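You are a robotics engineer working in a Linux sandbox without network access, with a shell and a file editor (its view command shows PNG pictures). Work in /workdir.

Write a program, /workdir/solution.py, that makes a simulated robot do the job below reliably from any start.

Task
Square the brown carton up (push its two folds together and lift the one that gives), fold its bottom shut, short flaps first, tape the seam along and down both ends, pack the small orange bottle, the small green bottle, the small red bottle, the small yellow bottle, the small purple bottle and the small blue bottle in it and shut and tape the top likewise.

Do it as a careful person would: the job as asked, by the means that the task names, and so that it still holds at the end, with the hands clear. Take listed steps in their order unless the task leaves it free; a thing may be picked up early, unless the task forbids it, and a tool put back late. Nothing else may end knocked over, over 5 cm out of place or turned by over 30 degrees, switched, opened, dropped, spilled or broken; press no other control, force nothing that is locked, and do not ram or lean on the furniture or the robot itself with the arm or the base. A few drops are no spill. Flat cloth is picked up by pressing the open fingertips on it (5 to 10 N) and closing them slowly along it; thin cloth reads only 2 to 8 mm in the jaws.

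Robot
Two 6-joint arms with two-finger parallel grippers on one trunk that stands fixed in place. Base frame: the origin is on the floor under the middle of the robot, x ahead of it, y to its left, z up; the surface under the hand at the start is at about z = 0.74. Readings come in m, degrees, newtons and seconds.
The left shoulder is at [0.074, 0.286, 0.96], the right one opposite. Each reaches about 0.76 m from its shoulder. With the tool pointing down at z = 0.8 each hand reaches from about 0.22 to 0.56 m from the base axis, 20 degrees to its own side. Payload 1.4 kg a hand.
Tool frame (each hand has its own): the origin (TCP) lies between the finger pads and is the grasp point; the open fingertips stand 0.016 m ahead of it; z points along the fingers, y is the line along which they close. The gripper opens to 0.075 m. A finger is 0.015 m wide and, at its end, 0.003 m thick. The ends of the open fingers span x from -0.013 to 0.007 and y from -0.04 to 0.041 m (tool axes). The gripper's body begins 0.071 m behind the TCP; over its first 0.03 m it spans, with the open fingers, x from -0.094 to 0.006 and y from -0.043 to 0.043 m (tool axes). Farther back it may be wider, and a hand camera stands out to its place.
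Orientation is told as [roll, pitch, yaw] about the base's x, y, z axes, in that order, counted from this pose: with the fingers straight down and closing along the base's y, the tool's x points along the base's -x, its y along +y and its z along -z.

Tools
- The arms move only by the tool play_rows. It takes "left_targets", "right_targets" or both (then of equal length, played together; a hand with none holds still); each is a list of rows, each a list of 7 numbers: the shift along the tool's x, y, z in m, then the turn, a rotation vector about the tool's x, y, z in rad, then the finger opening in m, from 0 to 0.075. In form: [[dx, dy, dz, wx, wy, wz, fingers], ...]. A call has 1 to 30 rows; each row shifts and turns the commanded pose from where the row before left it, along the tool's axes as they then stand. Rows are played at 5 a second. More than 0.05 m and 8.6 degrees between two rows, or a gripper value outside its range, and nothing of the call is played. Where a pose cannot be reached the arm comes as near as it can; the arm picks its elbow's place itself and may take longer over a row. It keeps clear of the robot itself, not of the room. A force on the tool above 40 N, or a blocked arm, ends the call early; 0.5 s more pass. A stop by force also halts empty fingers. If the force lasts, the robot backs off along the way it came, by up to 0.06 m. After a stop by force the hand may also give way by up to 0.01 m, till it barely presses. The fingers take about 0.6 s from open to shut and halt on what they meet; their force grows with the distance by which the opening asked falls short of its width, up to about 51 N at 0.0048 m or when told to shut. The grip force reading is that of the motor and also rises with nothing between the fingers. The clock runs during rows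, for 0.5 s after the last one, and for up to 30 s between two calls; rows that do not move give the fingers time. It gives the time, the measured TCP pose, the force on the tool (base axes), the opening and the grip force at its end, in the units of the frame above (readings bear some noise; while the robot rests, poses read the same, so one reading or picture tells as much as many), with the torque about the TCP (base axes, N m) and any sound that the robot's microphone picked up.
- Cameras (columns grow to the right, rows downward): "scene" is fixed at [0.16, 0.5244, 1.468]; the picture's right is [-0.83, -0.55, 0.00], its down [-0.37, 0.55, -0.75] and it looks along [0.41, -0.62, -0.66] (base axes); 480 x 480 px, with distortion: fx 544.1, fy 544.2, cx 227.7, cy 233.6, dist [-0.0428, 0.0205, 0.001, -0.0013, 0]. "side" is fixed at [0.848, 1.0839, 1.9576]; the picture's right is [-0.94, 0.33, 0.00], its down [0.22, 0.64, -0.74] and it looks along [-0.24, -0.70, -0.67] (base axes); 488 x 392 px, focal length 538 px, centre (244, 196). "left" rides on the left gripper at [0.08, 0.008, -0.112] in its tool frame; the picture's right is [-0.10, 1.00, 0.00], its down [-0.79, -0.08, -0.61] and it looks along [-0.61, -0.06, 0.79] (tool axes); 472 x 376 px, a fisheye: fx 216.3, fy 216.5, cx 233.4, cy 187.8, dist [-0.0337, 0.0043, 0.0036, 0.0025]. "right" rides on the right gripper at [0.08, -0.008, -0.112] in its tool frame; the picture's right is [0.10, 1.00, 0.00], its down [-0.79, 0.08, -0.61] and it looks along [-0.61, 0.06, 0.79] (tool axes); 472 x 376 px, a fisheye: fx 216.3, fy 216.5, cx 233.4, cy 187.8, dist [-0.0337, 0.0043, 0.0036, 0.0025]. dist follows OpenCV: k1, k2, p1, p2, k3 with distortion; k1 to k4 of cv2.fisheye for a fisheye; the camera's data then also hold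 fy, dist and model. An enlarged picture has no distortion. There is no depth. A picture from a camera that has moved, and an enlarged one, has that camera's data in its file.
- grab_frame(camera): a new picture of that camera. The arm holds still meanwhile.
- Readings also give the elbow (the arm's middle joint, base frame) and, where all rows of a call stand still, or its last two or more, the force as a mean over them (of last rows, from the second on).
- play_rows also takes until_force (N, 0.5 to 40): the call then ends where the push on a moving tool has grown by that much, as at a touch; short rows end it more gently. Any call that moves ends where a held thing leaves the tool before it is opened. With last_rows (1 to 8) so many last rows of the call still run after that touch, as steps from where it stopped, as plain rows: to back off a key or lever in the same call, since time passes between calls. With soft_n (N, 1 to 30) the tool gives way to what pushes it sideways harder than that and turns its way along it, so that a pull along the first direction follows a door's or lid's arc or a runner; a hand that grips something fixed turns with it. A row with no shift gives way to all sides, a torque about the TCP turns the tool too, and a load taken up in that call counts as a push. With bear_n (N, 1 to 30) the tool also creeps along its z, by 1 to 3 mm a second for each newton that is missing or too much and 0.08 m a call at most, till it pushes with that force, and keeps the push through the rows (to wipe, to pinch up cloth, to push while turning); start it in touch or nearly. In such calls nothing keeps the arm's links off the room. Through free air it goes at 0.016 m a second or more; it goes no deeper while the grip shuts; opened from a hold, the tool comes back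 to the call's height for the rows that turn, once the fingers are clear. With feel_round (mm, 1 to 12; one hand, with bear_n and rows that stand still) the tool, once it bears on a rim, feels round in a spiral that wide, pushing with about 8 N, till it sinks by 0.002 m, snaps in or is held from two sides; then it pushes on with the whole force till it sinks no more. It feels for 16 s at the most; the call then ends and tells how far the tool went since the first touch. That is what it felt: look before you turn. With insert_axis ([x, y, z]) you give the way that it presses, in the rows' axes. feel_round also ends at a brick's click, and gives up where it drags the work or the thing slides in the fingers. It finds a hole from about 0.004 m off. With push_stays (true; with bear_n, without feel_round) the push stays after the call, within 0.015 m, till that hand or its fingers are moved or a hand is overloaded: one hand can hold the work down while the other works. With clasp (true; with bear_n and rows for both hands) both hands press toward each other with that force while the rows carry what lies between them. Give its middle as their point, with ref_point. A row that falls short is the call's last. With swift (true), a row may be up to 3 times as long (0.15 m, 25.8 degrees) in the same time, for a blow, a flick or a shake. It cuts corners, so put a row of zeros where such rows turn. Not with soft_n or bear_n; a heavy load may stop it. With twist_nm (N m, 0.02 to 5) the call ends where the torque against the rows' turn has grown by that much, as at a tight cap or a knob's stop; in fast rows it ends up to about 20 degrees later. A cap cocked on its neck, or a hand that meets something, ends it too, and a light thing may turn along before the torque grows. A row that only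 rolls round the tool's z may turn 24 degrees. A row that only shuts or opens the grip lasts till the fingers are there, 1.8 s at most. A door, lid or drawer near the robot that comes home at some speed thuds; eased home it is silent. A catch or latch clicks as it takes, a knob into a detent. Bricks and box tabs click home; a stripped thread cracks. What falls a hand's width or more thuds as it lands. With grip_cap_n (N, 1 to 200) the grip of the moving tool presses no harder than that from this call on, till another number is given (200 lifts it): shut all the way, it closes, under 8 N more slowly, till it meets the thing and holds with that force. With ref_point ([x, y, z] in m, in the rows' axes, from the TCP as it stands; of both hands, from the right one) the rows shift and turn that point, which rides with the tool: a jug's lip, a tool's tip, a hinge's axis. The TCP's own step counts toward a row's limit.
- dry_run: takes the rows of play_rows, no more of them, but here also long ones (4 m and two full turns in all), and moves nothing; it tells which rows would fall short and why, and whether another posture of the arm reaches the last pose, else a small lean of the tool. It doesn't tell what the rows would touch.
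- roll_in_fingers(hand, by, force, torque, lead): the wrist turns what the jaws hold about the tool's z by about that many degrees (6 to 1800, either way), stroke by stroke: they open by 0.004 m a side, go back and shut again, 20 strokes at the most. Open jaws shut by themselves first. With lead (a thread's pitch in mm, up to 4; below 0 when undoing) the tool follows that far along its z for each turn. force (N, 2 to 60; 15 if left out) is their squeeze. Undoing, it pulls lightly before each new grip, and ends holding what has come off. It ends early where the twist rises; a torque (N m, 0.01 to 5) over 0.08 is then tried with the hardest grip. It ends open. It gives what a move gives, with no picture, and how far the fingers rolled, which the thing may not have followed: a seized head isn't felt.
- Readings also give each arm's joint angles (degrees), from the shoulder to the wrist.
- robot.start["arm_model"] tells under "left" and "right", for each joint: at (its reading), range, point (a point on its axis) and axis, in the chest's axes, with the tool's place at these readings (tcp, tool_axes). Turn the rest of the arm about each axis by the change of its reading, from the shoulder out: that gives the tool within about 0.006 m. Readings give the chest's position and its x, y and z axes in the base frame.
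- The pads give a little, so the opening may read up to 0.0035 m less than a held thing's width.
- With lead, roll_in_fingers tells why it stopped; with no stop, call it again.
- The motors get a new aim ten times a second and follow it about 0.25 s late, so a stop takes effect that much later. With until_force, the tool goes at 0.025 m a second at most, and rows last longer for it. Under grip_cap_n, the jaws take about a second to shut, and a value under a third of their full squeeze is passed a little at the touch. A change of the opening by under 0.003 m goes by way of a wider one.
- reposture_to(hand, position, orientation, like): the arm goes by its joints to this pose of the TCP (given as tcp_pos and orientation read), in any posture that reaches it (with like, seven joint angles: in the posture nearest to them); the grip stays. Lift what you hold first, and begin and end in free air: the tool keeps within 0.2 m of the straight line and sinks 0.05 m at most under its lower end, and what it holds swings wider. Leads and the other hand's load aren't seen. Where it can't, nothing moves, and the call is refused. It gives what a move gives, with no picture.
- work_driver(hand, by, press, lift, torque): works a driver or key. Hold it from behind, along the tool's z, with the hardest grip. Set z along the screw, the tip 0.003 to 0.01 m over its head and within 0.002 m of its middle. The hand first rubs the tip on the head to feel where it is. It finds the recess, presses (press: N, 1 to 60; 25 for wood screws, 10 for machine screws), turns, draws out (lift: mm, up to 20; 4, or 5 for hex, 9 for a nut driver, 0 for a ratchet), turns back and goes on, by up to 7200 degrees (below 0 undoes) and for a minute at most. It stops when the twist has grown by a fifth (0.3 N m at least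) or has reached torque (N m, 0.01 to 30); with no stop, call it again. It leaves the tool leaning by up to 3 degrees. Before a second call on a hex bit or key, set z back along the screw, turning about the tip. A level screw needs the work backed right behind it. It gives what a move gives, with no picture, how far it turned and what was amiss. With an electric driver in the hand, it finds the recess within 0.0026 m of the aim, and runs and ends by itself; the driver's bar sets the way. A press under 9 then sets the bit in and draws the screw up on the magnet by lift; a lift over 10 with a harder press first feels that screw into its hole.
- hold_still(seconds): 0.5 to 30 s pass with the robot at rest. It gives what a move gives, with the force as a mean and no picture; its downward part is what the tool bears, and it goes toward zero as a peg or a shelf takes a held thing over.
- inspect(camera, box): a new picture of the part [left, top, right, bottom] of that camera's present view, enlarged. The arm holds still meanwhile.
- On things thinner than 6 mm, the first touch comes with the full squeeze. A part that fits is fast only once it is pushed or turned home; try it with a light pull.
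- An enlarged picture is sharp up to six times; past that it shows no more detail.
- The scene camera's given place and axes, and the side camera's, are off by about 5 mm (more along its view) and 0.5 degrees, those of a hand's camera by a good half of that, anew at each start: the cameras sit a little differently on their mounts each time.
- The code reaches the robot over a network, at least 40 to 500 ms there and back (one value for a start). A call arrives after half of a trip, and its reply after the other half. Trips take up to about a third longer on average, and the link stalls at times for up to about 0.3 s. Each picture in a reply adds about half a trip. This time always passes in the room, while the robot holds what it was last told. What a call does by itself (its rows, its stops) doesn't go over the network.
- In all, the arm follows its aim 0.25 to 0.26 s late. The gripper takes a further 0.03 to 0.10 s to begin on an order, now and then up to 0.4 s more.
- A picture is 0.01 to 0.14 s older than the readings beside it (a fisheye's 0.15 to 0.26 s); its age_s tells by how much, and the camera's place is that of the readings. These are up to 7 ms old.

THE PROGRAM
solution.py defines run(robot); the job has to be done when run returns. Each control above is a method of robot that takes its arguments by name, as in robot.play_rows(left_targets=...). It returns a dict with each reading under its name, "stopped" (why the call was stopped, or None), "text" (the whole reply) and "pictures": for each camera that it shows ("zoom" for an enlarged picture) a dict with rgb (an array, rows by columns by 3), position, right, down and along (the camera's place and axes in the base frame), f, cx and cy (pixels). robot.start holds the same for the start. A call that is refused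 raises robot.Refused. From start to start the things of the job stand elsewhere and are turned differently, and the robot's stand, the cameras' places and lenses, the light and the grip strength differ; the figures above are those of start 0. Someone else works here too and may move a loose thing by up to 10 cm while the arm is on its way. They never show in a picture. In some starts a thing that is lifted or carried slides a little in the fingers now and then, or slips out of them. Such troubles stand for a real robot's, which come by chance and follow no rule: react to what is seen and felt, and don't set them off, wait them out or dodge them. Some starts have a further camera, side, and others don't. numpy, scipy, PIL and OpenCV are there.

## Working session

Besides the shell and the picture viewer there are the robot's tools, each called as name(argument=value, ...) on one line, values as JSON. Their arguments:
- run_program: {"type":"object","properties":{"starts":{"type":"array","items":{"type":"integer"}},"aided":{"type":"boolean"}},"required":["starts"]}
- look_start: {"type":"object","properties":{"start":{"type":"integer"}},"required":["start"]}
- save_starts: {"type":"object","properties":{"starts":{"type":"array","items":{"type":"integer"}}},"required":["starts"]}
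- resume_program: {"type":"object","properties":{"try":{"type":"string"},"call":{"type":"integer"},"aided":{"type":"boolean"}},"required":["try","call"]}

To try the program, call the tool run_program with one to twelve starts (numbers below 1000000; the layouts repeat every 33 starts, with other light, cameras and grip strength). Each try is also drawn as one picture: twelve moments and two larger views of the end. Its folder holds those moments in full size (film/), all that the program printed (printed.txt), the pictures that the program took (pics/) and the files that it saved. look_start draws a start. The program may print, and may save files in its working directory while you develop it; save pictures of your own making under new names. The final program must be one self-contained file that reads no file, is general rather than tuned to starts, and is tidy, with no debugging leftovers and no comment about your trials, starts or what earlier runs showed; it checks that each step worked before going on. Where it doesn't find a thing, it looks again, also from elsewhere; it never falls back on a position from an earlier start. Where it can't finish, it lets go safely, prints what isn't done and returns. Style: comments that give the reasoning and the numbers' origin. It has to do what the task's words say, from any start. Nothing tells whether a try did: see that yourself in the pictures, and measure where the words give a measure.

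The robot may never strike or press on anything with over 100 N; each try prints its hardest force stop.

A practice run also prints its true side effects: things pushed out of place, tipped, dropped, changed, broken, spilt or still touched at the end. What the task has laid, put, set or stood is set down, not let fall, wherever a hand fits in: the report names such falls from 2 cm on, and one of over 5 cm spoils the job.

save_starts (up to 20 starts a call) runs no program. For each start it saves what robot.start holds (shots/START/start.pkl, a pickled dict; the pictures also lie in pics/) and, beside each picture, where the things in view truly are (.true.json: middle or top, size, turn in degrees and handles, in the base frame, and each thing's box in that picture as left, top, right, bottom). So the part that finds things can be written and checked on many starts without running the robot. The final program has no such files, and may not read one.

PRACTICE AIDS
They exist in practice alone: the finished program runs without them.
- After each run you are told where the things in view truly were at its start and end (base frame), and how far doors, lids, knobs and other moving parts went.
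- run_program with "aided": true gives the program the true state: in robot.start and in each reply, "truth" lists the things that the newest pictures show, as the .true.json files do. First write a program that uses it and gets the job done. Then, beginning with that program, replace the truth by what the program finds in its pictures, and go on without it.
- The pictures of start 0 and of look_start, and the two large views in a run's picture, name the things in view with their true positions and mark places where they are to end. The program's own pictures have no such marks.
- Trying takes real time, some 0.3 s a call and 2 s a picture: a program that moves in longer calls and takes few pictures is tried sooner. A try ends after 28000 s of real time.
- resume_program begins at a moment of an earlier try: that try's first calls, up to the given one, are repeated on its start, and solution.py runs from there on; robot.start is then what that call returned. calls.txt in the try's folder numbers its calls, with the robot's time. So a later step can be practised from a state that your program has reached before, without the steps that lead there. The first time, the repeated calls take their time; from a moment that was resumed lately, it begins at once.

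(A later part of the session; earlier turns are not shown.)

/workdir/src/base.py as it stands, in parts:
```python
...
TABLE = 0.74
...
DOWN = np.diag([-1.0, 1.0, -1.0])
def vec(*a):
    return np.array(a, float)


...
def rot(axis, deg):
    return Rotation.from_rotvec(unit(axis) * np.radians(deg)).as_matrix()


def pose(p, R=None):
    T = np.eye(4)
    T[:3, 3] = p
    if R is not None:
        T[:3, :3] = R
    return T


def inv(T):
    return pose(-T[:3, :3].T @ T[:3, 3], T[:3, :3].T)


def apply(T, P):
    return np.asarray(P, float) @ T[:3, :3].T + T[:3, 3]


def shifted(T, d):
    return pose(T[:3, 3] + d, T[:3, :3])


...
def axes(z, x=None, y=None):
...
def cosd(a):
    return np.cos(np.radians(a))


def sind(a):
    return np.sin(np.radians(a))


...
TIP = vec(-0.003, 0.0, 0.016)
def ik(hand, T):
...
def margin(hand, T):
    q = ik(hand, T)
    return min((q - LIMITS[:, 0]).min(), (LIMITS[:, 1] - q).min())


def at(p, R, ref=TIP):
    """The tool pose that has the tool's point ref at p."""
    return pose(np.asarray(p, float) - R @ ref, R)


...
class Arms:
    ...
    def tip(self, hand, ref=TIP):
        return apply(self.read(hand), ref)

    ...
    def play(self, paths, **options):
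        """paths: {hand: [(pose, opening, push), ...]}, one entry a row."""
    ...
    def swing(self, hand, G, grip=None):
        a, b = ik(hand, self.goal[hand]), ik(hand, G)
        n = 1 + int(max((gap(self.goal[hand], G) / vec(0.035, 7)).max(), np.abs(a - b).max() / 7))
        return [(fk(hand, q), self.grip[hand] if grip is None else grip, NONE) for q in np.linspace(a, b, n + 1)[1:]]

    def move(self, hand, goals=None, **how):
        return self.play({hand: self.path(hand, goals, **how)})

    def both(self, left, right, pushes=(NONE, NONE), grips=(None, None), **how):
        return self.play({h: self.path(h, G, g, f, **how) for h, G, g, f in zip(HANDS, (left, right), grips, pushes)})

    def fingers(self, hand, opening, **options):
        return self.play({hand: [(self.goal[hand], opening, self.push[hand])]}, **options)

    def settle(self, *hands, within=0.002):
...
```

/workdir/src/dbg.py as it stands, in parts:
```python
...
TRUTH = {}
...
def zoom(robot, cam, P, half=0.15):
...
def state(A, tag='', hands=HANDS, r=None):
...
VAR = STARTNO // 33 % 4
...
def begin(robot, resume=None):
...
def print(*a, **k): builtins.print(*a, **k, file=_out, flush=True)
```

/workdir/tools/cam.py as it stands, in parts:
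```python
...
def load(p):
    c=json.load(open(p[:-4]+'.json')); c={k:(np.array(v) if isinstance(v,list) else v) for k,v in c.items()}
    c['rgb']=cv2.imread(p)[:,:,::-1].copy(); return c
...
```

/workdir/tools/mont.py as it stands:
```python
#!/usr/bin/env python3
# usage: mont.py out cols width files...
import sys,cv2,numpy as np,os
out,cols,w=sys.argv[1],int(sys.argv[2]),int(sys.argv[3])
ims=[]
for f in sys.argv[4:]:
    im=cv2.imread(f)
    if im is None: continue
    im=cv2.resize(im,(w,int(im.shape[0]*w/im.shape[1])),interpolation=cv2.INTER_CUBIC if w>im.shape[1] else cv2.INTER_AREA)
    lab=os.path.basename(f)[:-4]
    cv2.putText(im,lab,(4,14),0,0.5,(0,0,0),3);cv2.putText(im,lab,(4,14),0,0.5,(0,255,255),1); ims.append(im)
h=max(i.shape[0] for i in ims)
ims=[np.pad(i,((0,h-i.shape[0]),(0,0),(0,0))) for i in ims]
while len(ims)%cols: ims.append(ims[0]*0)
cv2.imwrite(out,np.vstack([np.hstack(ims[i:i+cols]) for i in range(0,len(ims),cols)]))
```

run_program(starts=[5,38,71,104], aided=true)

```text
start 5: the program ran to its end; ended at 24 s after 17 calls; force stops 0; side effects: none; picture: runs/011_start5/film.png
truly, at the start (base frame, m): brown carton middle [0.481, 0.116, 0.742], turned -89.0 degrees; small orange bottle middle [0.412, -0.312, 0.793], turned -34.0 degrees; brown carton inside top [0.425, 0.115, 0.798], turned -89.0 degrees; small green bottle middle [0.491, -0.244, 0.793], turned -158.0 degrees; small red bottle middle [0.644, -0.321, 0.793], turned 69.0 degrees; small yellow bottle middle [0.715, -0.163, 0.793], turned 74.0 degrees; small purple bottle middle [0.632, -0.158, 0.793], turned 142.0 degrees; small blue bottle middle [0.678, 0.016, 0.793], turned -94.0 degrees; brown carton front bottom flap middle [0.39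, 0.114, 0.742], turned to 0.0 degrees (shut 90.0, open 0.0); brown carton back bottom flap middle [0.393, 0.004, 0.749], turned to 0.0 degrees (shut 90.0, open 0.0); brown carton left bottom flap middle [0.394, 0.139, 0.748], turned to 0.0 degrees (shut 90.0, open 0.0); brown carton left wall middle [0.481, 0.141, 0.748], turned to 2.0 degrees (shut 90.0, open 0.0); brown carton back wall middle [0.483, 0.006, 0.749], turned to 178.0 degrees (shut 90.0, open 0.0); brown carton left top flap middle [0.568, 0.142, 0.748], turned to 0.0 degrees (shut 90.0, open 0.0); brown carton front top flap middle [0.572, 0.117, 0.742], turned to 0.0 degrees (shut 90.0, open 0.0); brown carton back top flap middle [0.574, 0.008, 0.749], turned to 0.0 degrees (shut 90.0, open 0.0)
truly, at the end (base frame, m): brown carton middle [0.484, 0.116, 0.742], turned -87.0 degrees; small orange bottle middle [0.412, -0.312, 0.793], turned -34.0 degrees; brown carton inside top [0.427, 0.113, 0.798], turned -87.0 degrees; small green bottle middle [0.491, -0.244, 0.793], turned -158.0 degrees; small red bottle middle [0.644, -0.321, 0.793], turned 69.0 degrees; small yellow bottle middle [0.715, -0.163, 0.793], turned 74.0 degrees; small purple bottle middle [0.632, -0.158, 0.793], turned 142.0 degrees; small blue bottle middle [0.678, 0.016, 0.793], turned -94.0 degrees; brown carton left wall middle [0.482, 0.141, 0.748], turned to 2.0 degrees (shut 90.0, open 0.0); brown carton right bottom flap middle [0.404, -0.023, 0.744], turned to -0.0 degrees (shut 90.0, open 0.0); brown carton back bottom flap middle [0.399, 0.002, 0.75], turned to -1.1 degrees (shut 90.0, open 0.0); brown carton left bottom flap middle [0.396, 0.137, 0.748], turned to 0.0 degrees (shut 90.0, open 0.0); brown carton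 front bottom flap middle [0.393, 0.111, 0.742], turned to 0.1 degrees (shut 90.0, open 0.0); brown carton back wall middle [0.489, 0.006, 0.749], turned to 178.0 degrees (shut 90.0, open 0.0); brown carton left top flap middle [0.569, 0.146, 0.748], turned to 0.0 degrees (shut 90.0, open 0.0); brown carton front top flap middle [0.574, 0.121, 0.742], turned to 0.1 degrees (shut 90.0, open 0.0)
truly, parts that move: brown carton front bottom flap turns from 90 (shut) to 0 (open) degrees: 0 at the start, 0 to 0.1 on the way, 0.1 at the end; brown carton back bottom flap turns from 90 (shut) to 0 (open) degrees: 0 at the start, -1.1 to 0 on the way, -1.1 at the end; brown carton left bottom flap turns from 90 (shut) to 0 (open) degrees: 0 at the start, 0 to 0 on the way, 0 at the end; brown carton left wall turns from 90 (shut) to 0 (open) degrees: 2 at the start, 2 to 2 on the way, 2 at the end; brown carton back wall turns from 90 (shut) to 0 (open) degrees: 178 at the start, 178 to 178 on the way, 178 at the end; brown carton left top flap turns from 90 (shut) to 0 (open) degrees: 0 at the start, 0 to 0 on the way, 0 at the end; brown carton front top flap turns from 90 (shut) to 0 (open) degrees: 0 at the start, 0 to 0.1 on the way, 0.1 at the end; brown carton back top flap turns from 90 (shut) to 0 (open) degrees: 0 at the start, 0 to 0 on the way, 0 at the end

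start 38: the program ran to its end; ended at 23 s after 17 calls; force stops 0; side effects: none; picture: runs/011_start38/film.png
truly, at the start (base frame, m): brown carton middle [0.481, 0.116, 0.742], turned -89.0 degrees; small orange bottle middle [0.412, -0.312, 0.793], turned -34.0 degrees; brown carton inside top [0.425, 0.115, 0.798], turned -89.0 degrees; small green bottle middle [0.491, -0.244, 0.793], turned -158.0 degrees; small red bottle middle [0.644, -0.321, 0.793], turned 69.0 degrees; small yellow bottle middle [0.715, -0.163, 0.793], turned 74.0 degrees; small purple bottle middle [0.632, -0.158, 0.793], turned 142.0 degrees; small blue bottle middle [0.678, 0.016, 0.793], turned -94.0 degrees; brown carton back bottom flap middle [0.393, 0.004, 0.749], turned to 0.0 degrees (shut 90.0, open 0.0); brown carton front bottom flap middle [0.39, 0.114, 0.742], turned to 0.0 degrees (shut 90.0, open 0.0); brown carton left bottom flap middle [0.394, 0.139, 0.748], turned to 0.0 degrees (shut 90.0, open 0.0); brown carton back wall middle [0.483, 0.006, 0.749], turned to 178.0 degrees (shut 90.0, open 0.0); brown carton left wall middle [0.481, 0.141, 0.748], turned to 2.0 degrees (shut 90.0, open 0.0); brown carton right wall middle [0.484, -0.02, 0.744], turned to 2.0 degrees (shut 90.0, open 0.0); brown carton back top flap middle [0.574, 0.008, 0.749], turned to 0.0 degrees (shut 90.0, open 0.0); brown carton left top flap middle [0.568, 0.142, 0.748], turned to 0.0 degrees (shut 90.0, open 0.0)
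truly, at the end (base frame, m): brown carton middle [0.481, 0.116, 0.742], turned -89.0 degrees; small orange bottle middle [0.412, -0.312, 0.793], turned -34.0 degrees; brown carton inside top [0.425, 0.115, 0.798], turned -89.0 degrees; small green bottle middle [0.491, -0.244, 0.793], turned -158.0 degrees; small red bottle middle [0.644, -0.321, 0.793], turned 69.0 degrees; small yellow bottle middle [0.715, -0.163, 0.793], turned 74.0 degrees; small purple bottle middle [0.632, -0.158, 0.793], turned 142.0 degrees; small blue bottle middle [0.678, 0.016, 0.793], turned -94.0 degrees; brown carton right bottom flap middle [0.397, -0.021, 0.744], turned to -0.1 degrees (shut 90.0, open 0.0); brown carton back bottom flap middle [0.393, 0.004, 0.749], turned to 0.7 degrees (shut 90.0, open 0.0); brown carton back wall middle [0.483, 0.006, 0.749], turned to 178.0 degrees (shut 90.0, open 0.0); brown carton back top flap middle [0.574, 0.008, 0.749], turned to 0.0 degrees (shut 90.0, open 0.0); brown carton left wall middle [0.481, 0.141, 0.748], turned to 2.0 degrees (shut 90.0, open 0.0); brown carton right wall middle [0.484, -0.019, 0.744], turned to 2.0 degrees (shut 90.0, open 0.0); brown carton front top flap middle [0.572, 0.118, 0.742], turned to 0.1 degrees (shut 90.0, open 0.0); brown carton left top flap middle [0.568, 0.143, 0.748], turned to 0.0 degrees (shut 90.0, open 0.0)
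truly, parts that move: brown carton back bottom flap turns from 90 (shut) to 0 (open) degrees: 0 at the start, 0 to 0.7 on the way, 0.7 at the end; brown carton front bottom flap turns from 90 (shut) to 0 (open) degrees: 0 at the start, 0 to 0 on the way, 0 at the end; brown carton left bottom flap turns from 90 (shut) to 0 (open) degrees: 0 at the start, 0 to 0 on the way, 0 at the end; brown carton back wall turns from 90 (shut) to 0 (open) degrees: 178 at the start, 178 to 178 on the way, 178 at the end; brown carton left wall turns from 90 (shut) to 0 (open) degrees: 2 at the start, 2 to 2 on the way, 2 at the end; brown carton right wall turns from 90 (shut) to 0 (open) degrees: 2 at the start, 2 to 2 on the way, 2 at the end; brown carton back top flap turns from 90 (shut) to 0 (open) degrees: 0 at the start, 0 to 0 on the way, 0 at the end; brown carton left top flap turns from 90 (shut) to 0 (open) degrees: 0 at the start, 0 to 0 on the way, 0 at the end

start 71: the program ran to its end; ended at 54 s after 38 calls; force stops 0; side effects: order carton is still touched; order carton right is still touched; order carton back is still touched; order carton left is still touched; picture: runs/011_start71/film.png
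truly, at the start (base frame, m): brown carton middle [0.481, 0.116, 0.742], turned -89.0 degrees; small orange bottle middle [0.412, -0.312, 0.793], turned -34.0 degrees; brown carton inside top [0.425, 0.115, 0.798], turned -89.0 degrees; small green bottle middle [0.491, -0.244, 0.793], turned -158.0 degrees; small red bottle middle [0.644, -0.321, 0.793], turned 69.0 degrees; small yellow bottle middle [0.715, -0.163, 0.793], turned 74.0 degrees; small purple bottle middle [0.632, -0.158, 0.793], turned 142.0 degrees; small blue bottle middle [0.678, 0.016, 0.793], turned -94.0 degrees; brown carton back bottom flap middle [0.393, 0.004, 0.749], turned to 0.0 degrees (shut 90.0, open 0.0); brown carton front bottom flap middle [0.39, 0.114, 0.742], turned to 0.0 degrees (shut 90.0, open 0.0); brown carton left bottom flap middle [0.394, 0.139, 0.748], turned to 0.0 degrees (shut 90.0, open 0.0); brown carton back wall middle [0.483, 0.006, 0.749], turned to 178.0 degrees (shut 90.0, open 0.0); brown carton left wall middle [0.481, 0.141, 0.748], turned to 2.0 degrees (shut 90.0, open 0.0); brown carton right wall middle [0.484, -0.02, 0.744], turned to 2.0 degrees (shut 90.0, open 0.0); brown carton back top flap middle [0.574, 0.008, 0.749], turned to 0.0 degrees (shut 90.0, open 0.0); brown carton left top flap middle [0.568, 0.142, 0.748], turned to 0.0 degrees (shut 90.0, open 0.0)
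truly, at the end (base frame, m): brown carton middle [0.484, 0.108, 0.754], turned -85.0 degrees; small orange bottle middle [0.412, -0.312, 0.793], turned -34.0 degrees; brown carton inside top [0.427, 0.112, 0.81], turned -85.0 degrees; small green bottle middle [0.491, -0.244, 0.793], turned -158.0 degrees; small red bottle middle [0.644, -0.321, 0.793], turned 69.0 degrees; small yellow bottle middle [0.715, -0.163, 0.793], turned 74.0 degrees; small purple bottle middle [0.632, -0.158, 0.793], turned 142.0 degrees; small blue bottle middle [0.678, 0.016, 0.793], turned -94.0 degrees; brown carton right wall middle [0.495, -0.024, 0.776], turned to 2.0 degrees (shut 90.0, open 0.0); brown carton left wall middle [0.482, 0.134, 0.756], turned to 2.0 degrees (shut 90.0, open 0.0); brown carton back wall middle [0.493, 0.001, 0.778], turned to 178.0 degrees (shut 90.0, open 0.0); brown carton right bottom flap middle [0.408, -0.031, 0.776], turned to 0.0 degrees (shut 90.0, open 0.0); brown carton left bottom flap middle [0.395, 0.127, 0.756], turned to 0.0 degrees (shut 90.0, open 0.0); brown carton right top flap middle [0.581, -0.017, 0.776], turned to 0.0 degrees (shut 90.0, open 0.0); brown carton left top flap middle [0.568, 0.141, 0.756], turned to -0.5 degrees (shut 90.0, open 0.0); brown carton back bottom flap middle [0.402, -0.006, 0.778], turned to 0.0 degrees (shut 90.0, open 0.0)
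truly, parts that move: brown carton back bottom flap turns from 90 (shut) to 0 (open) degrees: 0 at the start, 0 to 0 on the way, 0 at the end; brown carton front bottom flap turns from 90 (shut) to 0 (open) degrees: 0 at the start, 0 to 0.1 on the way, 0 at the end; brown carton left bottom flap turns from 90 (shut) to 0 (open) degrees: 0 at the start, 0 to 0 on the way, 0 at the end; brown carton back wall turns from 90 (shut) to 0 (open) degrees: 178 at the start, 178 to 178 on the way, 178 at the end; brown carton left wall turns from 90 (shut) to 0 (open) degrees: 2 at the start, 2 to 2 on the way, 2 at the end; brown carton right wall turns from 90 (shut) to 0 (open) degrees: 2 at the start, 2 to 2 on the way, 2 at the end; brown carton back top flap turns from 90 (shut) to 0 (open) degrees: 0 at the start, 0 to 0 on the way, 0 at the end; brown carton left top flap turns from 90 (shut) to 0 (open) degrees: 0 at the start, -0.5 to 0 on the way, -0.5 at the end

start 104: the program ran to its end; ended at 49 s after 38 calls; force stops 0; side effects: order carton is still touched; order carton right is still touched; order carton back is still touched; order carton left is still touched; picture: runs/011_start104/film.png
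truly, at the start (base frame, m): brown carton middle [0.481, 0.116, 0.742], turned -89.0 degrees; small orange bottle middle [0.412, -0.312, 0.793], turned -34.0 degrees; brown carton inside top [0.425, 0.115, 0.798], turned -89.0 degrees; small green bottle middle [0.491, -0.244, 0.793], turned -158.0 degrees; small red bottle middle [0.644, -0.321, 0.793], turned 69.0 degrees; small yellow bottle middle [0.715, -0.163, 0.793], turned 74.0 degrees; small purple bottle middle [0.632, -0.158, 0.793], turned 142.0 degrees; small blue bottle middle [0.678, 0.016, 0.793], turned -94.0 degrees; folded blue t-shirt middle [0.495, 0.615, 0.771], turned -179.0 degrees; blue tape gun middle [0.537, 0.359, 0.769], turned 13.0 degrees; folded white t-shirt middle [0.501, 0.61, 0.75], turned 179.0 degrees; brown carton left bottom flap middle [0.394, 0.139, 0.748], turned to 0.0 degrees (shut 90.0, open 0.0); brown carton front bottom flap middle [0.39, 0.114, 0.742], turned to 0.0 degrees (shut 90.0, open 0.0); brown carton left wall middle [0.481, 0.141, 0.748], turned to 2.0 degrees (shut 90.0, open 0.0)
truly, at the end (base frame, m): brown carton middle [0.482, 0.11, 0.742], turned -87.0 degrees; small orange bottle middle [0.412, -0.312, 0.793], turned -34.0 degrees; brown carton inside top [0.426, 0.107, 0.799], turned -87.0 degrees; small green bottle middle [0.491, -0.244, 0.793], turned -158.0 degrees; small red bottle middle [0.644, -0.321, 0.793], turned 69.0 degrees; small yellow bottle middle [0.715, -0.163, 0.793], turned 74.0 degrees; small purple bottle middle [0.632, -0.158, 0.793], turned 142.0 degrees; small blue bottle middle [0.678, 0.016, 0.793], turned -94.0 degrees; brown carton right wall middle [0.489, -0.025, 0.744], turned to 2.0 degrees (shut 90.0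, open 0.0); brown carton left wall middle [0.481, 0.135, 0.748], turned to 2.0 degrees (shut 90.0, open 0.0); brown carton back wall middle [0.488, 0.0, 0.749], turned to 178.0 degrees (shut 90.0, open 0.0); brown carton right bottom flap middle [0.402, -0.029, 0.743], turned to -0.0 degrees (shut 90.0, open 0.0); brown carton left bottom flap middle [0.394, 0.13, 0.748], turned to 0.0 degrees (shut 90.0, open 0.0); brown carton left top flap middle [0.568, 0.14, 0.748], turned to 0.0 degrees (shut 90.0, open 0.0); brown carton right top flap middle [0.576, -0.02, 0.744], turned to 0.0 degrees (shut 90.0, open 0.0); brown carton back bottom flap middle [0.397, -0.005, 0.749], turned to 0.0 degrees (shut 90.0, open 0.0)
truly, parts that move: brown carton left bottom flap turns from 90 (shut) to 0 (open) degrees: 0 at the start, 0 to 0 on the way, 0 at the end; brown carton front bottom flap turns from 90 (shut) to 0 (open) degrees: 0 at the start, 0 to 0 on the way, 0 at the end; brown carton left wall turns from 90 (shut) to 0 (open) degrees: 2 at the start, 2 to 3.2 on the way, 2 at the end; brown carton right wall turns from 90 (shut) to 0 (open) degrees: 2 at the start, 2 to 3.2 on the way, 2 at the end; brown carton left top flap turns from 90 (shut) to 0 (open) degrees: 0 at the start, 0 to 0 on the way, 0 at the end; brown carton back wall turns from 90 (shut) to 0 (open) degrees: 178 at the start, 176.7 to 178 on the way, 178 at the end; brown carton front top flap turns from 90 (shut) to 0 (open) degrees: 0 at the start, 0 to 0 on the way, 0 at the end; brown carton back bottom flap turns from 90 (shut) to 0 (open) degrees: 0 at the start, 0 to 0 on the way, 0 at the end
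```

```bash
cd /workdir; for d in $(tools/last 4); do cat $d/out.txt | cut -c1-200; done
```

```text
variant 0
[ 61.3504  38.8592 130.7405 -15.921  127.9173 -38.8343]
ff #2 | l e(-2 2 -0; -0 0 -0) F(0.1 0.2 0.8) w0.0 | r e(-5 -5 -1; -2 1 0) F(-0.4 0.6 0.2) w0.0 | C [0.481, 0.116, 0.742] y-89 t0 lw2
down #3 | l e(-5 4 -2; 0 1 -0) F(-0.9 1.4 6.7) w0.0 | r e(-4 -4 -0; -2 0 0) F(-4.1 -0.2 4.0) w0.0 | C [0.481, 0.116, 0.742] y-89 t0 lw2
in #4 | l e(-4 4 -2; 0 1 -0) F(0.0 1.5 6.3) w0.0 | r e(-28 -6 0; -5 2 2) F(-24.2 -2.0 18.1) w0.0 | C [0.481, 0.116, 0.742] y-89 t0 lw2
a10 #6 | l e(-4 4 -2; 0 1 -0) F(-0.4 1.0 8.3) w0.0 | r e(-31 -7 -10; -5 5 3) F(-18.2 0.0 8.1) w0.0 | C [0.481, 0.116, 0.742] y-89 t0 lw2
a20 #7 | l e(-5 4 -2; 0 1 -0) F(-1.5 1.4 8.4) w0.0 | r e(-33 -7 -16; -4 7 3) F(-17.5 0.1 5.4) w0.0 | C [0.481, 0.116, 0.742] y-89 t0 lw2
a40 #8 | l e(-3 4 -2; -0 1 0) F(-0.2 2.1 6.4) w0.0 | r e(5 3 2; 1 1 0) F(-0.3 0.3 -0.2) w0.0 | C [0.484, 0.116, 0.742] y-87 t0 bB-1 lw2
a60 #10 | l e(-2 4 -2; -0 1 0) F(0.1 1.3 7.5) w0.0 | r e(7 6 4; 1 -1 0) F(-0.4 -0.2 -0.8) w0.0 | C [0.484, 0.116, 0.742] y-87 t0 bB-1 lw2
a90 #11 | l e(-2 4 -2; -0 1 0) F(-0.8 1.5 7.6) w0.0 | r e(8 3 10; 1 -2 -1) F(-0.7 -1.3 0.0) w0.0 | C [0.484, 0.116, 0.742] y-87 t0 bB-1 lw2
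a110 #12 | l e(-2 4 -2; -0 1 0) F(-0.6 1.5 8.4) w0.0 | r e(8 2 9; 1 -2 -1) F(-1.4 -0.3 1.1) w0.0 | C [0.484, 0.116, 0.742] y-87 t0 bB-1 lw2
off #14 | l e(-2 4 -2; -0 1 0) F(0.4 0.9 7.7) w0.0 | r e(0 3 0; 0 0 1) F(-0.5 0.6 -0.8) w0.0 | C [0.484, 0.116, 0.742] y-87 t0 bB-1 lw2
off #15 | l e(8 3 -1; -0 -2 -0) F(-0.2 0.0 -0.3) w0.0 | r e(-2 -2 -0; -0 0 -0) F(0.4 2.1 -1.2) w0.0 | C [0.484, 0.116, 0.742] y-87 t0 bB-1 lw2
later #16 | l e(3 4 0; -0 -1 -0) F(-0.6 0.2 -0.9) w0.0 | r e(-3 -2 -0; -0 0 -0) F(0.6 1.2 -0.7) w0.0 | C [0.484, 0.116, 0.742] y-87 t0 bB-1 lw2
variant 1
[ 61.3504  38.8592 130.7405 -15.921  127.9173 -38.8343]
ff #2 | l e(2 0 3; -0 -0 -0) F(0.6 0.1 0.1) w0.0 | r e(-7 -6 -2; -2 1 -0) F(-0.7 -0.2 0.5) w30.0 | C [0.481, 0.116, 0.742] y-89 t0 lw2
down #3 | l e(-6 4 -1; 0 1 -1) F(-1.3 0.8 6.9) w0.0 | r e(-6 -4 -4; -1 1 0) F(-1.3 -1.1 0.7) w30.0 | C [0.481, 0.116, 0.742] y-89 t0 lw2
in #4 | l e(-6 3 -2; 0 1 -1) F(-0.5 0.5 6.4) w0.0 | r e(-28 -5 -5; -4 4 2) F(-19.8 -1.2 14.7) w30.3 | C [0.481, 0.116, 0.742] y-89 t0 lw2
a10 #6 | l e(-6 3 -2; 0 1 -1) F(-0.1 1.0 7.4) w0.0 | r e(-31 -6 -15; -4 6 3) F(-16.7 0.5 6.7) w30.7 | C [0.481, 0.116, 0.742] y-89 t0 lw2
a20 #7 | l e(-6 3 -2; 0 1 -1) F(-1.3 0.7 8.0) w0.0 | r e(-32 -6 -22; -3 7 3) F(-14.2 -0.2 2.7) w30.7 | C [0.481, 0.116, 0.742] y-89 t0 lw2
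a40 #8 | l e(-6 3 -2; -0 1 -1) F(-1.0 1.3 7.6) w0.0 | r e(-38 -6 -35; -3 10 3) F(-13.8 0.9 -1.1) w31.1 | C [0.481, 0.116, 0.742] y-89 t0 lw2
a60 #10 | l e(-6 3 -2; -0 1 -1) F(-1.8 1.3 7.7) w0.0 | r e(-48 -6 -44; -3 13 3) F(-12.5 1.3 -3.9) w31.1 | C [0.481, 0.116, 0.742] y-89 t0 lw2
a90 #11 | l e(-6 3 -2; -0 1 -1) F(0.4 1.4 8.4) w0.0 | r e(-68 -8 -52; -3 17 4) F(-19.6 -0.2 -0.7) w31.4 | C [0.481, 0.115, 0.742] y-89 t0 bB1 lw2
a110 #12 | l e(-6 3 -2; -0 1 -1) F(-0.6 1.0 8.6) w0.0 | r e(-82 -8 -50; -3 19 4) F(-25.3 0.5 8.1) w31.8 | C [0.481, 0.115, 0.743] y-89 t1 bB1 lw2
off #14 | l e(-6 3 -2; -0 1 -1) F(-0.4 1.4 8.4) w0.0 | r e(0 2 -2; -0 0 1) F(0.6 1.7 -0.3) w30.0 | C [0.481, 0.115, 0.742] y-89 t0 bB1 lw2
off #15 | l e(10 -0 1; -1 -2 -0) F(-0.1 -0.3 0.4) w0.0 | r e(-2 -1 -1; -0 0 -0) F(0.8 2.0 -0.7) w30.0 | C [0.481, 0.116, 0.742] y-89 t0 bB1 lw2
later #16 | l e(5 1 5; -0 -1 -0) F(1.0 -0.2 -0.3) w0.0 | r e(-2 -1 -1; -0 0 -0) F(0.6 1.1 -0.7) w30.0 | C [0.481, 0.116, 0.742] y-89 t0 bB1 lw2
variant 2
ff #2 | l e(-6 0 0; -1 1 -0) F(0.6 -0.7 0.9) w0.0 | r e(-6 2 0; -0 2 -0) F(-0.3 -0.1 -1.6) w0.0 | C [0.481, 0.116, 0.742] y-89 t0 lw2
settled #5 | l e(1 0 -0; 0 -1 -0) F(-1.7 0.0 0.2) w0.0 | r e(0 0 1; -0 0 0) F(0.0 0.4 -0.3) w0.0 | C [0.481, 0.116, 0.742] y-89 t0 lw2
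w0.004 F4 #7 | l e(-2 8 -3; 1 1 1) F(1.5 8.4 9.1) w0.0 | r e(4 2 1; 0 -1 -0) F(-2.6 -4.5 5.7) w4.1 | C [0.481, 0.116, 0.742] y-89 t0 lw2
w0.004 F14 #8 | l e(-2 -9 -2; -1 0 -0) F(0.2 11.9 4.2) w0.0 | r e(4 9 2; 1 -1 0) F(-1.3 -11.8 3.5) w3.4 | C [0.481, 0.113, 0.742] y-88 t0 lw2
w0.004 F22 #9 | l e(-3 -11 -2; -1 0 -0) F(0.7 18.9 4.0) w0.0 | r e(4 12 3; 1 -1 0) F(0.1 -18.2 4.0) w3.1 | C [0.481, 0.113, 0.742] y-88 t0 lw2
 lift #12 | l e(-3 -11 -2; -1 0 -0) F(-0.1 20.0 3.7) w0.0 | r e(7 13 9; 2 -2 0) F(1.1 -20.1 -0.8) w2.7 | C [0.481, 0.113, 0.747] y-88 t3 lw2
w0.007 F4 #15 | l e(-2 -5 -3; -0 0 -0) F(1.7 4.6 4.6) w0.0 | r e(5 5 2; 2 -1 0) F(0.0 -2.6 2.8) w7.8 | C [0.481, 0.115, 0.742] y-88 t0 lw2
w0.007 F14 #16 | l e(-2 -8 -2; -1 0 -0) F(0.2 12.3 1.9) w0.0 | r e(4 9 3; 2 -1 0) F(2.2 -11.9 4.3) w7.1 | C [0.481, 0.114, 0.742] y-88 t0 lw2
w0.007 F22 #17 | l e(-1 -10 -2; -1 0 -0) F(-0.4 19.7 2.5) w0.0 | r e(3 12 4; 2 -1 0) F(-0.1 -20.1 4.3) w6.5 | C [0.481, 0.114, 0.742] y-88 t0 lw2
 lift #20 | l e(-2 -10 -2; -1 0 -0) F(-0.3 20.9 2.4) w0.0 | r e(4 13 10; 3 -1 0) F(0.1 -19.4 0.1) w6.5 | C [0.481, 0.114, 0.747] y-88 t3 lw2
w0.01 F4 #23 | l e(-3 -5 -3; -0 0 -0) F(-0.4 3.3 1.8) w0.0 | r e(4 6 2; 2 -1 0) F(-0.6 -4.6 3.5) w9.9 | C [0.48, 0.115, 0.742] y-88 t0 lw2
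w0.01 F14 #24 | l e(-3 -8 -2; -1 0 -0) F(-0.8 13.0 2.9) w0.0 | r e(3 10 3; 2 -1 0) F(1.7 -11.9 0.7) w9.5 | C [0.48, 0.115, 0.742] y-88 t0 lw2
w0.01 F22 #25 | l e(-3 -10 -2; -1 0 -0) F(0.3 19.6 2.3) w0.0 | r e(3 13 4; 2 -1 1) F(2.0 -18.4 2.8) w9.2 | C [0.48, 0.115, 0.742] y-88 t0 lw2
 lift #28 | l e(-3 -10 -1; -1 0 -0) F(0.0 19.9 2.4) w0.0 | r e(4 14 13; 3 -1 1) F(-0.9 -19.9 1.2) w8.8 | C [0.48, 0.115, 0.747] y-88 t4 lw2
w0.013 F4 #31 | l e(-2 -10 -3; -0 0 -1) F(0.0 1.5 0.2) w0.0 | r e(1 11 1; 2 -1 1) F(0.1 -2.5 3.3) w12.9 | C [0.48, 0.11, 0.742] y-87 t1 lw2
w0.013 F14 #32 | l e(-2 -14 -1; -1 0 -1) F(0.4 9.1 0.0) w0.0 | r e(-0 14 3; 3 -0 1) F(-0.3 -9.8 3.8) w13.3 | C [0.48, 0.108, 0.742] y-87 t0 lw2
w0.013 F22 #33 | l e(-3 -21 1; -3 0 -1) F(-1.0 19.1 -1.0) w0.0 | r e(-1 25 16; 8 -0 2) F(-0.4 -20.3 4.3) w22.4 | C [0.48, 0.103, 0.748] y-87 t4 lw2
 lift #36 | l e(-3 -21 0; -2 0 -1) F(-0.9 18.4 -1.5) w0.0 | r e(2 31 48; 11 -1 2) F(0.3 -22.0 5.6) w16.0 | C [0.481, 0.105, 0.761] y-86 t14 lw2
variant 3
ff #2 | l e(-5 -3 1; -0 1 0) F(-0.2 -0.5 -0.3) w0.0 | r e(-7 2 2; -0 2 0) F(-0.3 0.4 0.4) w0.0 | C [0.481, 0.116, 0.742] y-89 t0 lw2
settled #5 | l e(-2 0 -1; -0 1 1) F(0.3 0.1 0.2) w0.0 | r e(1 1 0; 0 -0 -0) F(0.4 0.4 -0.1) w0.0 | C [0.481, 0.116, 0.742] y-89 t0 lw2
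w0.004 F4 #7 | l e(-2 4 -3; 1 1 1) F(-0.9 2.6 1.3) w0.0 | r e(0 2 1; 0 0 -0) F(-2.2 -1.5 0.9) w4.2 | C [0.481, 0.116, 0.742] y-89 t0 lw2
w0.004 F14 #8 | l e(-3 -11 -2; -0 0 -1) F(0.7 10.1 1.0) w0.0 | r e(0 8 2; 1 -0 0) F(-1.2 -12.2 3.5) w3.4 | C [0.481, 0.112, 0.742] y-88 t0 lw2
w0.004 F22 #9 | l e(-3 -13 -2; -1 0 -1) F(0.2 18.8 2.9) w0.0 | r e(-0 10 3; 1 -0 0) F(-0.5 -18.4 4.0) w3.0 | C [0.481, 0.112, 0.742] y-88 t0 lw2
 lift #12 | l e(-3 -13 -2; -1 0 -1) F(0.4 20.0 1.6) w0.0 | r e(3 12 12; 2 -1 0) F(0.5 -19.6 0.8) w2.7 | C [0.481, 0.112, 0.747] y-88 t4 lw2
w0.007 F4 #15 | l e(-1 -6 -3; 0 -0 -1) F(0.5 3.1 0.4) w0.0 | r e(2 5 2; 2 -1 0) F(-0.4 -3.7 3.9) w6.8 | C [0.481, 0.114, 0.742] y-88 t0 lw2
w0.007 F14 #16 | l e(-2 -9 -2; -0 -0 -1) F(0.6 11.7 1.4) w0.0 | r e(1 9 3; 2 -1 0) F(-1.2 -12.2 2.1) w6.8 | C [0.481, 0.114, 0.742] y-88 t0 lw2
w0.007 F22 #17 | l e(-2 -11 -2; -0 -0 -1) F(-0.1 18.1 1.8) w0.0 | r e(1 12 4; 2 -1 1) F(0.8 -20.0 3.6) w6.5 | C [0.481, 0.114, 0.742] y-88 t0 lw2
 lift #20 | l e(-2 -11 -2; -1 0 -1) F(-0.9 19.5 0.3) w0.0 | r e(3 13 12; 3 -1 1) F(-0.4 -19.2 1.7) w6.1 | C [0.481, 0.114, 0.747] y-88 t4 lw2
w0.01 F4 #23 | l e(1 -6 -1; 0 -0 -1) F(0.8 3.8 0.8) w0.0 | r e(1 6 1; 2 -0 0) F(0.4 -4.5 4.8) w9.9 | C [0.481, 0.115, 0.742] y-88 t0 lw2
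w0.01 F14 #24 | l e(1 -9 -0; -0 -0 -1) F(1.4 11.9 3.2) w0.0 | r e(1 10 2; 2 -0 1) F(0.5 -10.6 -0.2) w9.1 | C [0.481, 0.115, 0.742] y-88 t0 lw2
w0.01 F22 #25 | l e(0 -11 0; -0 -0 -1) F(0.5 19.5 2.5) w0.0 | r e(0 12 3; 2 -0 1) F(0.4 -18.3 2.4) w8.7 | C [0.481, 0.115, 0.742] y-88 t0 lw2
 lift #28 | l e(0 -11 0; -0 -0 -1) F(0.4 21.1 1.8) w0.0 | r e(3 14 13; 3 -1 1) F(1.1 -20.3 1.3) w8.7 | C [0.482, 0.115, 0.748] y-88 t4 lw2
w0.013 F4 #31 | l e(-0 -7 -2; 0 -0 -1) F(0.3 2.8 1.0) w0.0 | r e(-0 6 1; 0 -0 1) F(-1.5 -2.4 2.3) w12.9 | C [0.482, 0.114, 0.742] y-88 t0 lw2
w0.013 F14 #32 | l e(-0 -10 -1; -0 -0 -1) F(0.5 11.1 2.0) w0.0 | r e(-1 10 3; 1 -0 0) F(0.2 -9.8 3.1) w12.5 | C [0.482, 0.114, 0.742] y-88 t0 lw2
w0.013 F22 #33 | l e(-1 -16 2; -2 -0 -1) F(-0.7 17.4 1.7) w0.0 | r e(-2 18 7; 3 -0 1) F(-0.5 -17.0 4.7) w14.1 | C [0.482, 0.109, 0.743] y-88 t1 lw2
 lift #36 | l e(-2 -16 2; -2 0 -1) F(0.8 18.0 -0.3) w0.0 | r e(-0 19 10; 3 -1 1) F(0.7 -17.4 -1.0) w14.4 | C [0.482, 0.109, 0.746] y-87 t1 lw3
```

```bash
cd /workdir; ls runs/011_start5/pics runs/011_start104/pics | grep png | tr '\n' ' '; python3 tools/mont.py v/a.png 4 380 $(ls runs/011_start5/pics/*zoom*.png | head -2) $(ls runs/011_start38/pics/*zoom*.png | head -2) $(ls runs/011_start104/pics/*zoom*.png | sed -n '1,2p;7,8p')
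```

```text
000_left.png 000_right.png 000_scene.png 000_side.png 012_zoom.png 013_zoom.png 022_zoom.png 023_zoom.png 032_zoom.png 033_zoom.png 041_zoom.png 042_zoom.png 046_zoom.png 000_left.png 000_right.png 000_scene.png 000_side.png 006_zoom.png 011_zoom.png 015_zoom.png 021_zoom.png 
```

View /workdir/v/a.png

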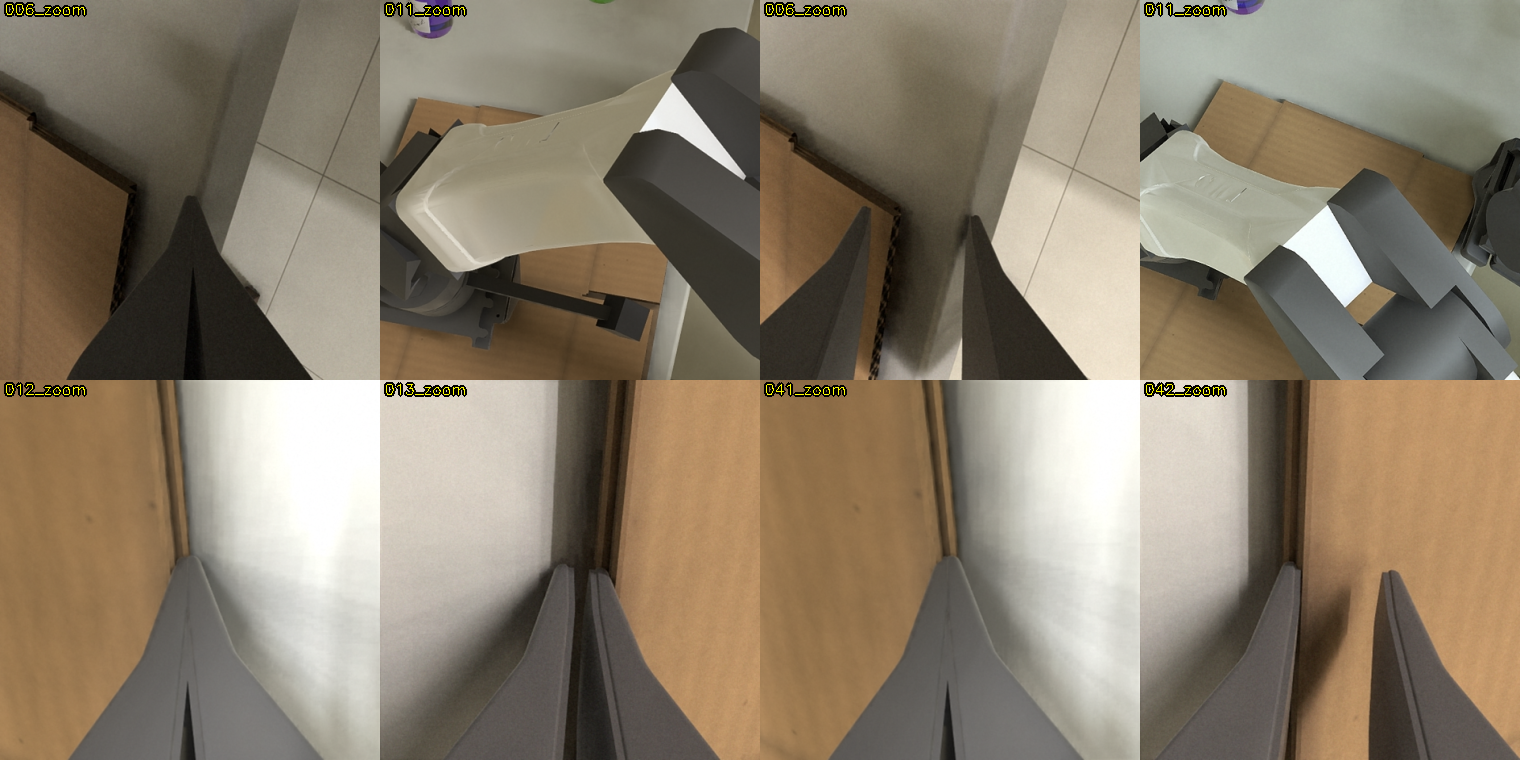

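```bash
cd /workdir
cat > src/e6.py <<'E'

def run(robot):
    robot, A = begin(robot)
    V = VAR; print('variant', V)
    c = TRUTH['brown carton']
    C = pose(vec(*c['centre'][:2], TABLE), rot(Z, c['yaw'])); u, v = C[:3, 0], C[:3, 1]
    P = lambda a, b, z: apply(C, vec(a, b, z))
    RL = lambda l: rot(v, -l) @ axes(-Z, x=-v)
    RR = lambda l: rot(v, l) @ axes(-Z, x=-v)
    def table(h, p, R, ref=TIP):
        A.move(h, at(p + 0.012 * Z, R, ref)); A.settle(h)
        A.move(h, at(p - 0.004 * Z, R, ref), push=-2 * Z, speed=0.03)
        return A.tip(h, ref)[2] - TABLE
    if V >= 2:
        if 'blue tape gun' not in TRUTH: robot.grab_frame(camera='side')
        g = TRUTH['blue tape gun']; G = pose(vec(*g['centre']), rot(Z, g['yaw']))
        pitch, gx = ((20, -0.048), (40, -0.042))[V - 2]
        H = at(vec(gx, -0.018, -0.018), rot(Y, -pitch) @ DOWN)
        T = G @ H; print(ik('left', T))
        A.play({'left': A.swing('left', shifted(T, 0.1 * Z), 0.05)})
        A.move('left', T, speed=0.08); A.settle('left'); state(A, 'at', ['left'])
        A.fingers('left', 0); state(A, 'shut', ['left']); zoom(robot, 'side', G[:3, 3], 0.2)
        A.load['left'] = (3.0, apply(inv(H), vec(0.02, 0, 0)))
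        A.move('left', shifted(T, 0.08 * Z), speed=0.08); state(A, 'up', ['left']); zoom(robot, 'side', G[:3, 3] + 0.08 * Z, 0.2)
        for k in range(2): A.last = robot.hold_still(seconds=4); state(A, 'later', ['left'])
        robot.grab_frame(camera='left')
        U = pose(vec(0.42, 0.1, 1.03), np.column_stack([-Z, -X, Y])); print(ik('left', U @ H))
        A.move('left', shifted(T, 0.2 * Z))
        A.play({'left': A.swing('left', U @ H)}); state(A, 'upright', ['left']); zoom(robot, 'side', U[:3, 3], 0.22)
        A.last = robot.hold_still(seconds=4); state(A, 'later', ['left'])
        robot.grab_frame(camera='left')
        for z in (0.93, 0.91, 0.90, 0.89):
            U[2, 3] = z; A.move('left', U @ H, speed=0.05); state(A, 'z%g' % z, ['left'])
        zoom(robot, 'side', U[:3, 3] - 0.1 * Z, 0.15)
        for x in (0.45, 0.48, 0.51):
            U[0, 3] = x; A.move('left', U @ H, speed=0.05); state(A, 'x%g' % x, ['left'])
        zoom(robot, 'side', U[:3, 3] - 0.1 * Z, 0.15)
        U[2, 3] = 0.97; A.move('left', U @ H, speed=0.05); state(A, 'up', ['left'])
        zoom(robot, 'side', U[:3, 3] - 0.15 * Z, 0.15)
        return
    hold = (P(0.06, 0.0, 0.01), P(0.06, -0.04, 0.01))[V]
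    lean = (20, 42)[V]; uu = (0.14, 0.17)[V]
    R = axes(-Z * cosd(lean) + v * sind(lean), y=v + Z); w = (0.0, 0.02)[V]
    if margin('right', at(P(uu, -0.14, 0), R)) < margin('right', at(P(uu, -0.14, 0), R @ rot(Z, 180))): R = R @ rot(Z, 180)
    ref = TIP + vec(0, -np.sign(R[2, 1]) * (w / 2 + 0.003), 0)
    A.play({'left': A.swing('left', at(hold + 0.1 * Z, RL(30)), 0), 'right': A.swing('right', at(P(uu, -0.14, 0.15), R, ref), w)})
    A.both(at(hold + 0.02 * Z, RL(30)), at(P(uu, -0.132, 0.02), R, ref))
    A.move('left', at(hold, RL(30)), push=-6 * Z, speed=0.04)
    z0 = table('right', P(uu, -0.132, 0), R, ref); print('z0', z0)
    hv = (0.003, 0.0015)[V]
    A.move('right', at(P(uu, -0.132, z0 + hv), R, ref), speed=0.02); A.settle('right', within=0.001); state(A, 'hover')
    A.move('right', at(P(uu, -0.116, z0 + hv), R, ref), push=2 * v, speed=0.03); state(A, 'in')
    robot.inspect(camera='right', box=[160, 100, 310, 220])
    for a in (10, 20, 40, 60, 90, 110):
        A.move('right', at(P(uu, -0.066 - 0.047 * cosd(a), z0 + 0.004 + 0.045 * sind(a)), R, ref), push=2 * v, speed=0.05); state(A, 'a%d' % a)
        if a in (40, 110): robot.grab_frame(camera='right')
    A.move('right', at(P(uu, -0.16, 0.08), R, ref)); state(A, 'off')
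    A.move('left', at(hold + 0.12 * Z, RL(30))); state(A, 'off')
    A.last = robot.hold_still(seconds=3); state(A, 'later')
    zoom(robot, 'side', P(0.05, 0, 0.05), 0.2)
    A.play({'right': A.swing('right', at(P(0.21, 0, 0.12), RR(30)), 0)})
    RP = rot(u, 35) @ RL(10)
    A.move('left', [at(P(0.055, -0.13, 0.1), RP), at(P(0.055, -0.125, 0.025), RP)]); A.settle('left')
    A.move('left', at(P(0.055, -0.075, 0.015), RP), speed=0.04); state(A, 'pin?')
    A.move('left', at(P(0.055, -0.070, 0.003), RP), push=-10 * Z, speed=0.04); state(A, 'pin'); robot.grab_frame(camera='left')
    z0 = table('right', P(0.205, 0, 0), RR(30))
    A.move('right', at(P(0.205, 0, z0 + 0.002), RR(30)), speed=0.02)
    for a in (0, 10, 20, 30, 45, 60):
        A.move('right', at(P(0.08 + 0.11 * cosd(a), 0, z0 + 0.002 + 0.11 * sind(a)), RR(30)), push=-5 * u, speed=0.05); state(A, 'w%d' % a)
    zoom(robot, 'side', P(0.05, 0, 0.05), 0.2)
    A.move('right', at(P(0.21, 0, 0.13), RR(30))); state(A, 'released')
E
tools/mk base.py dbg.py e6.py
```

```text
(no output)
```

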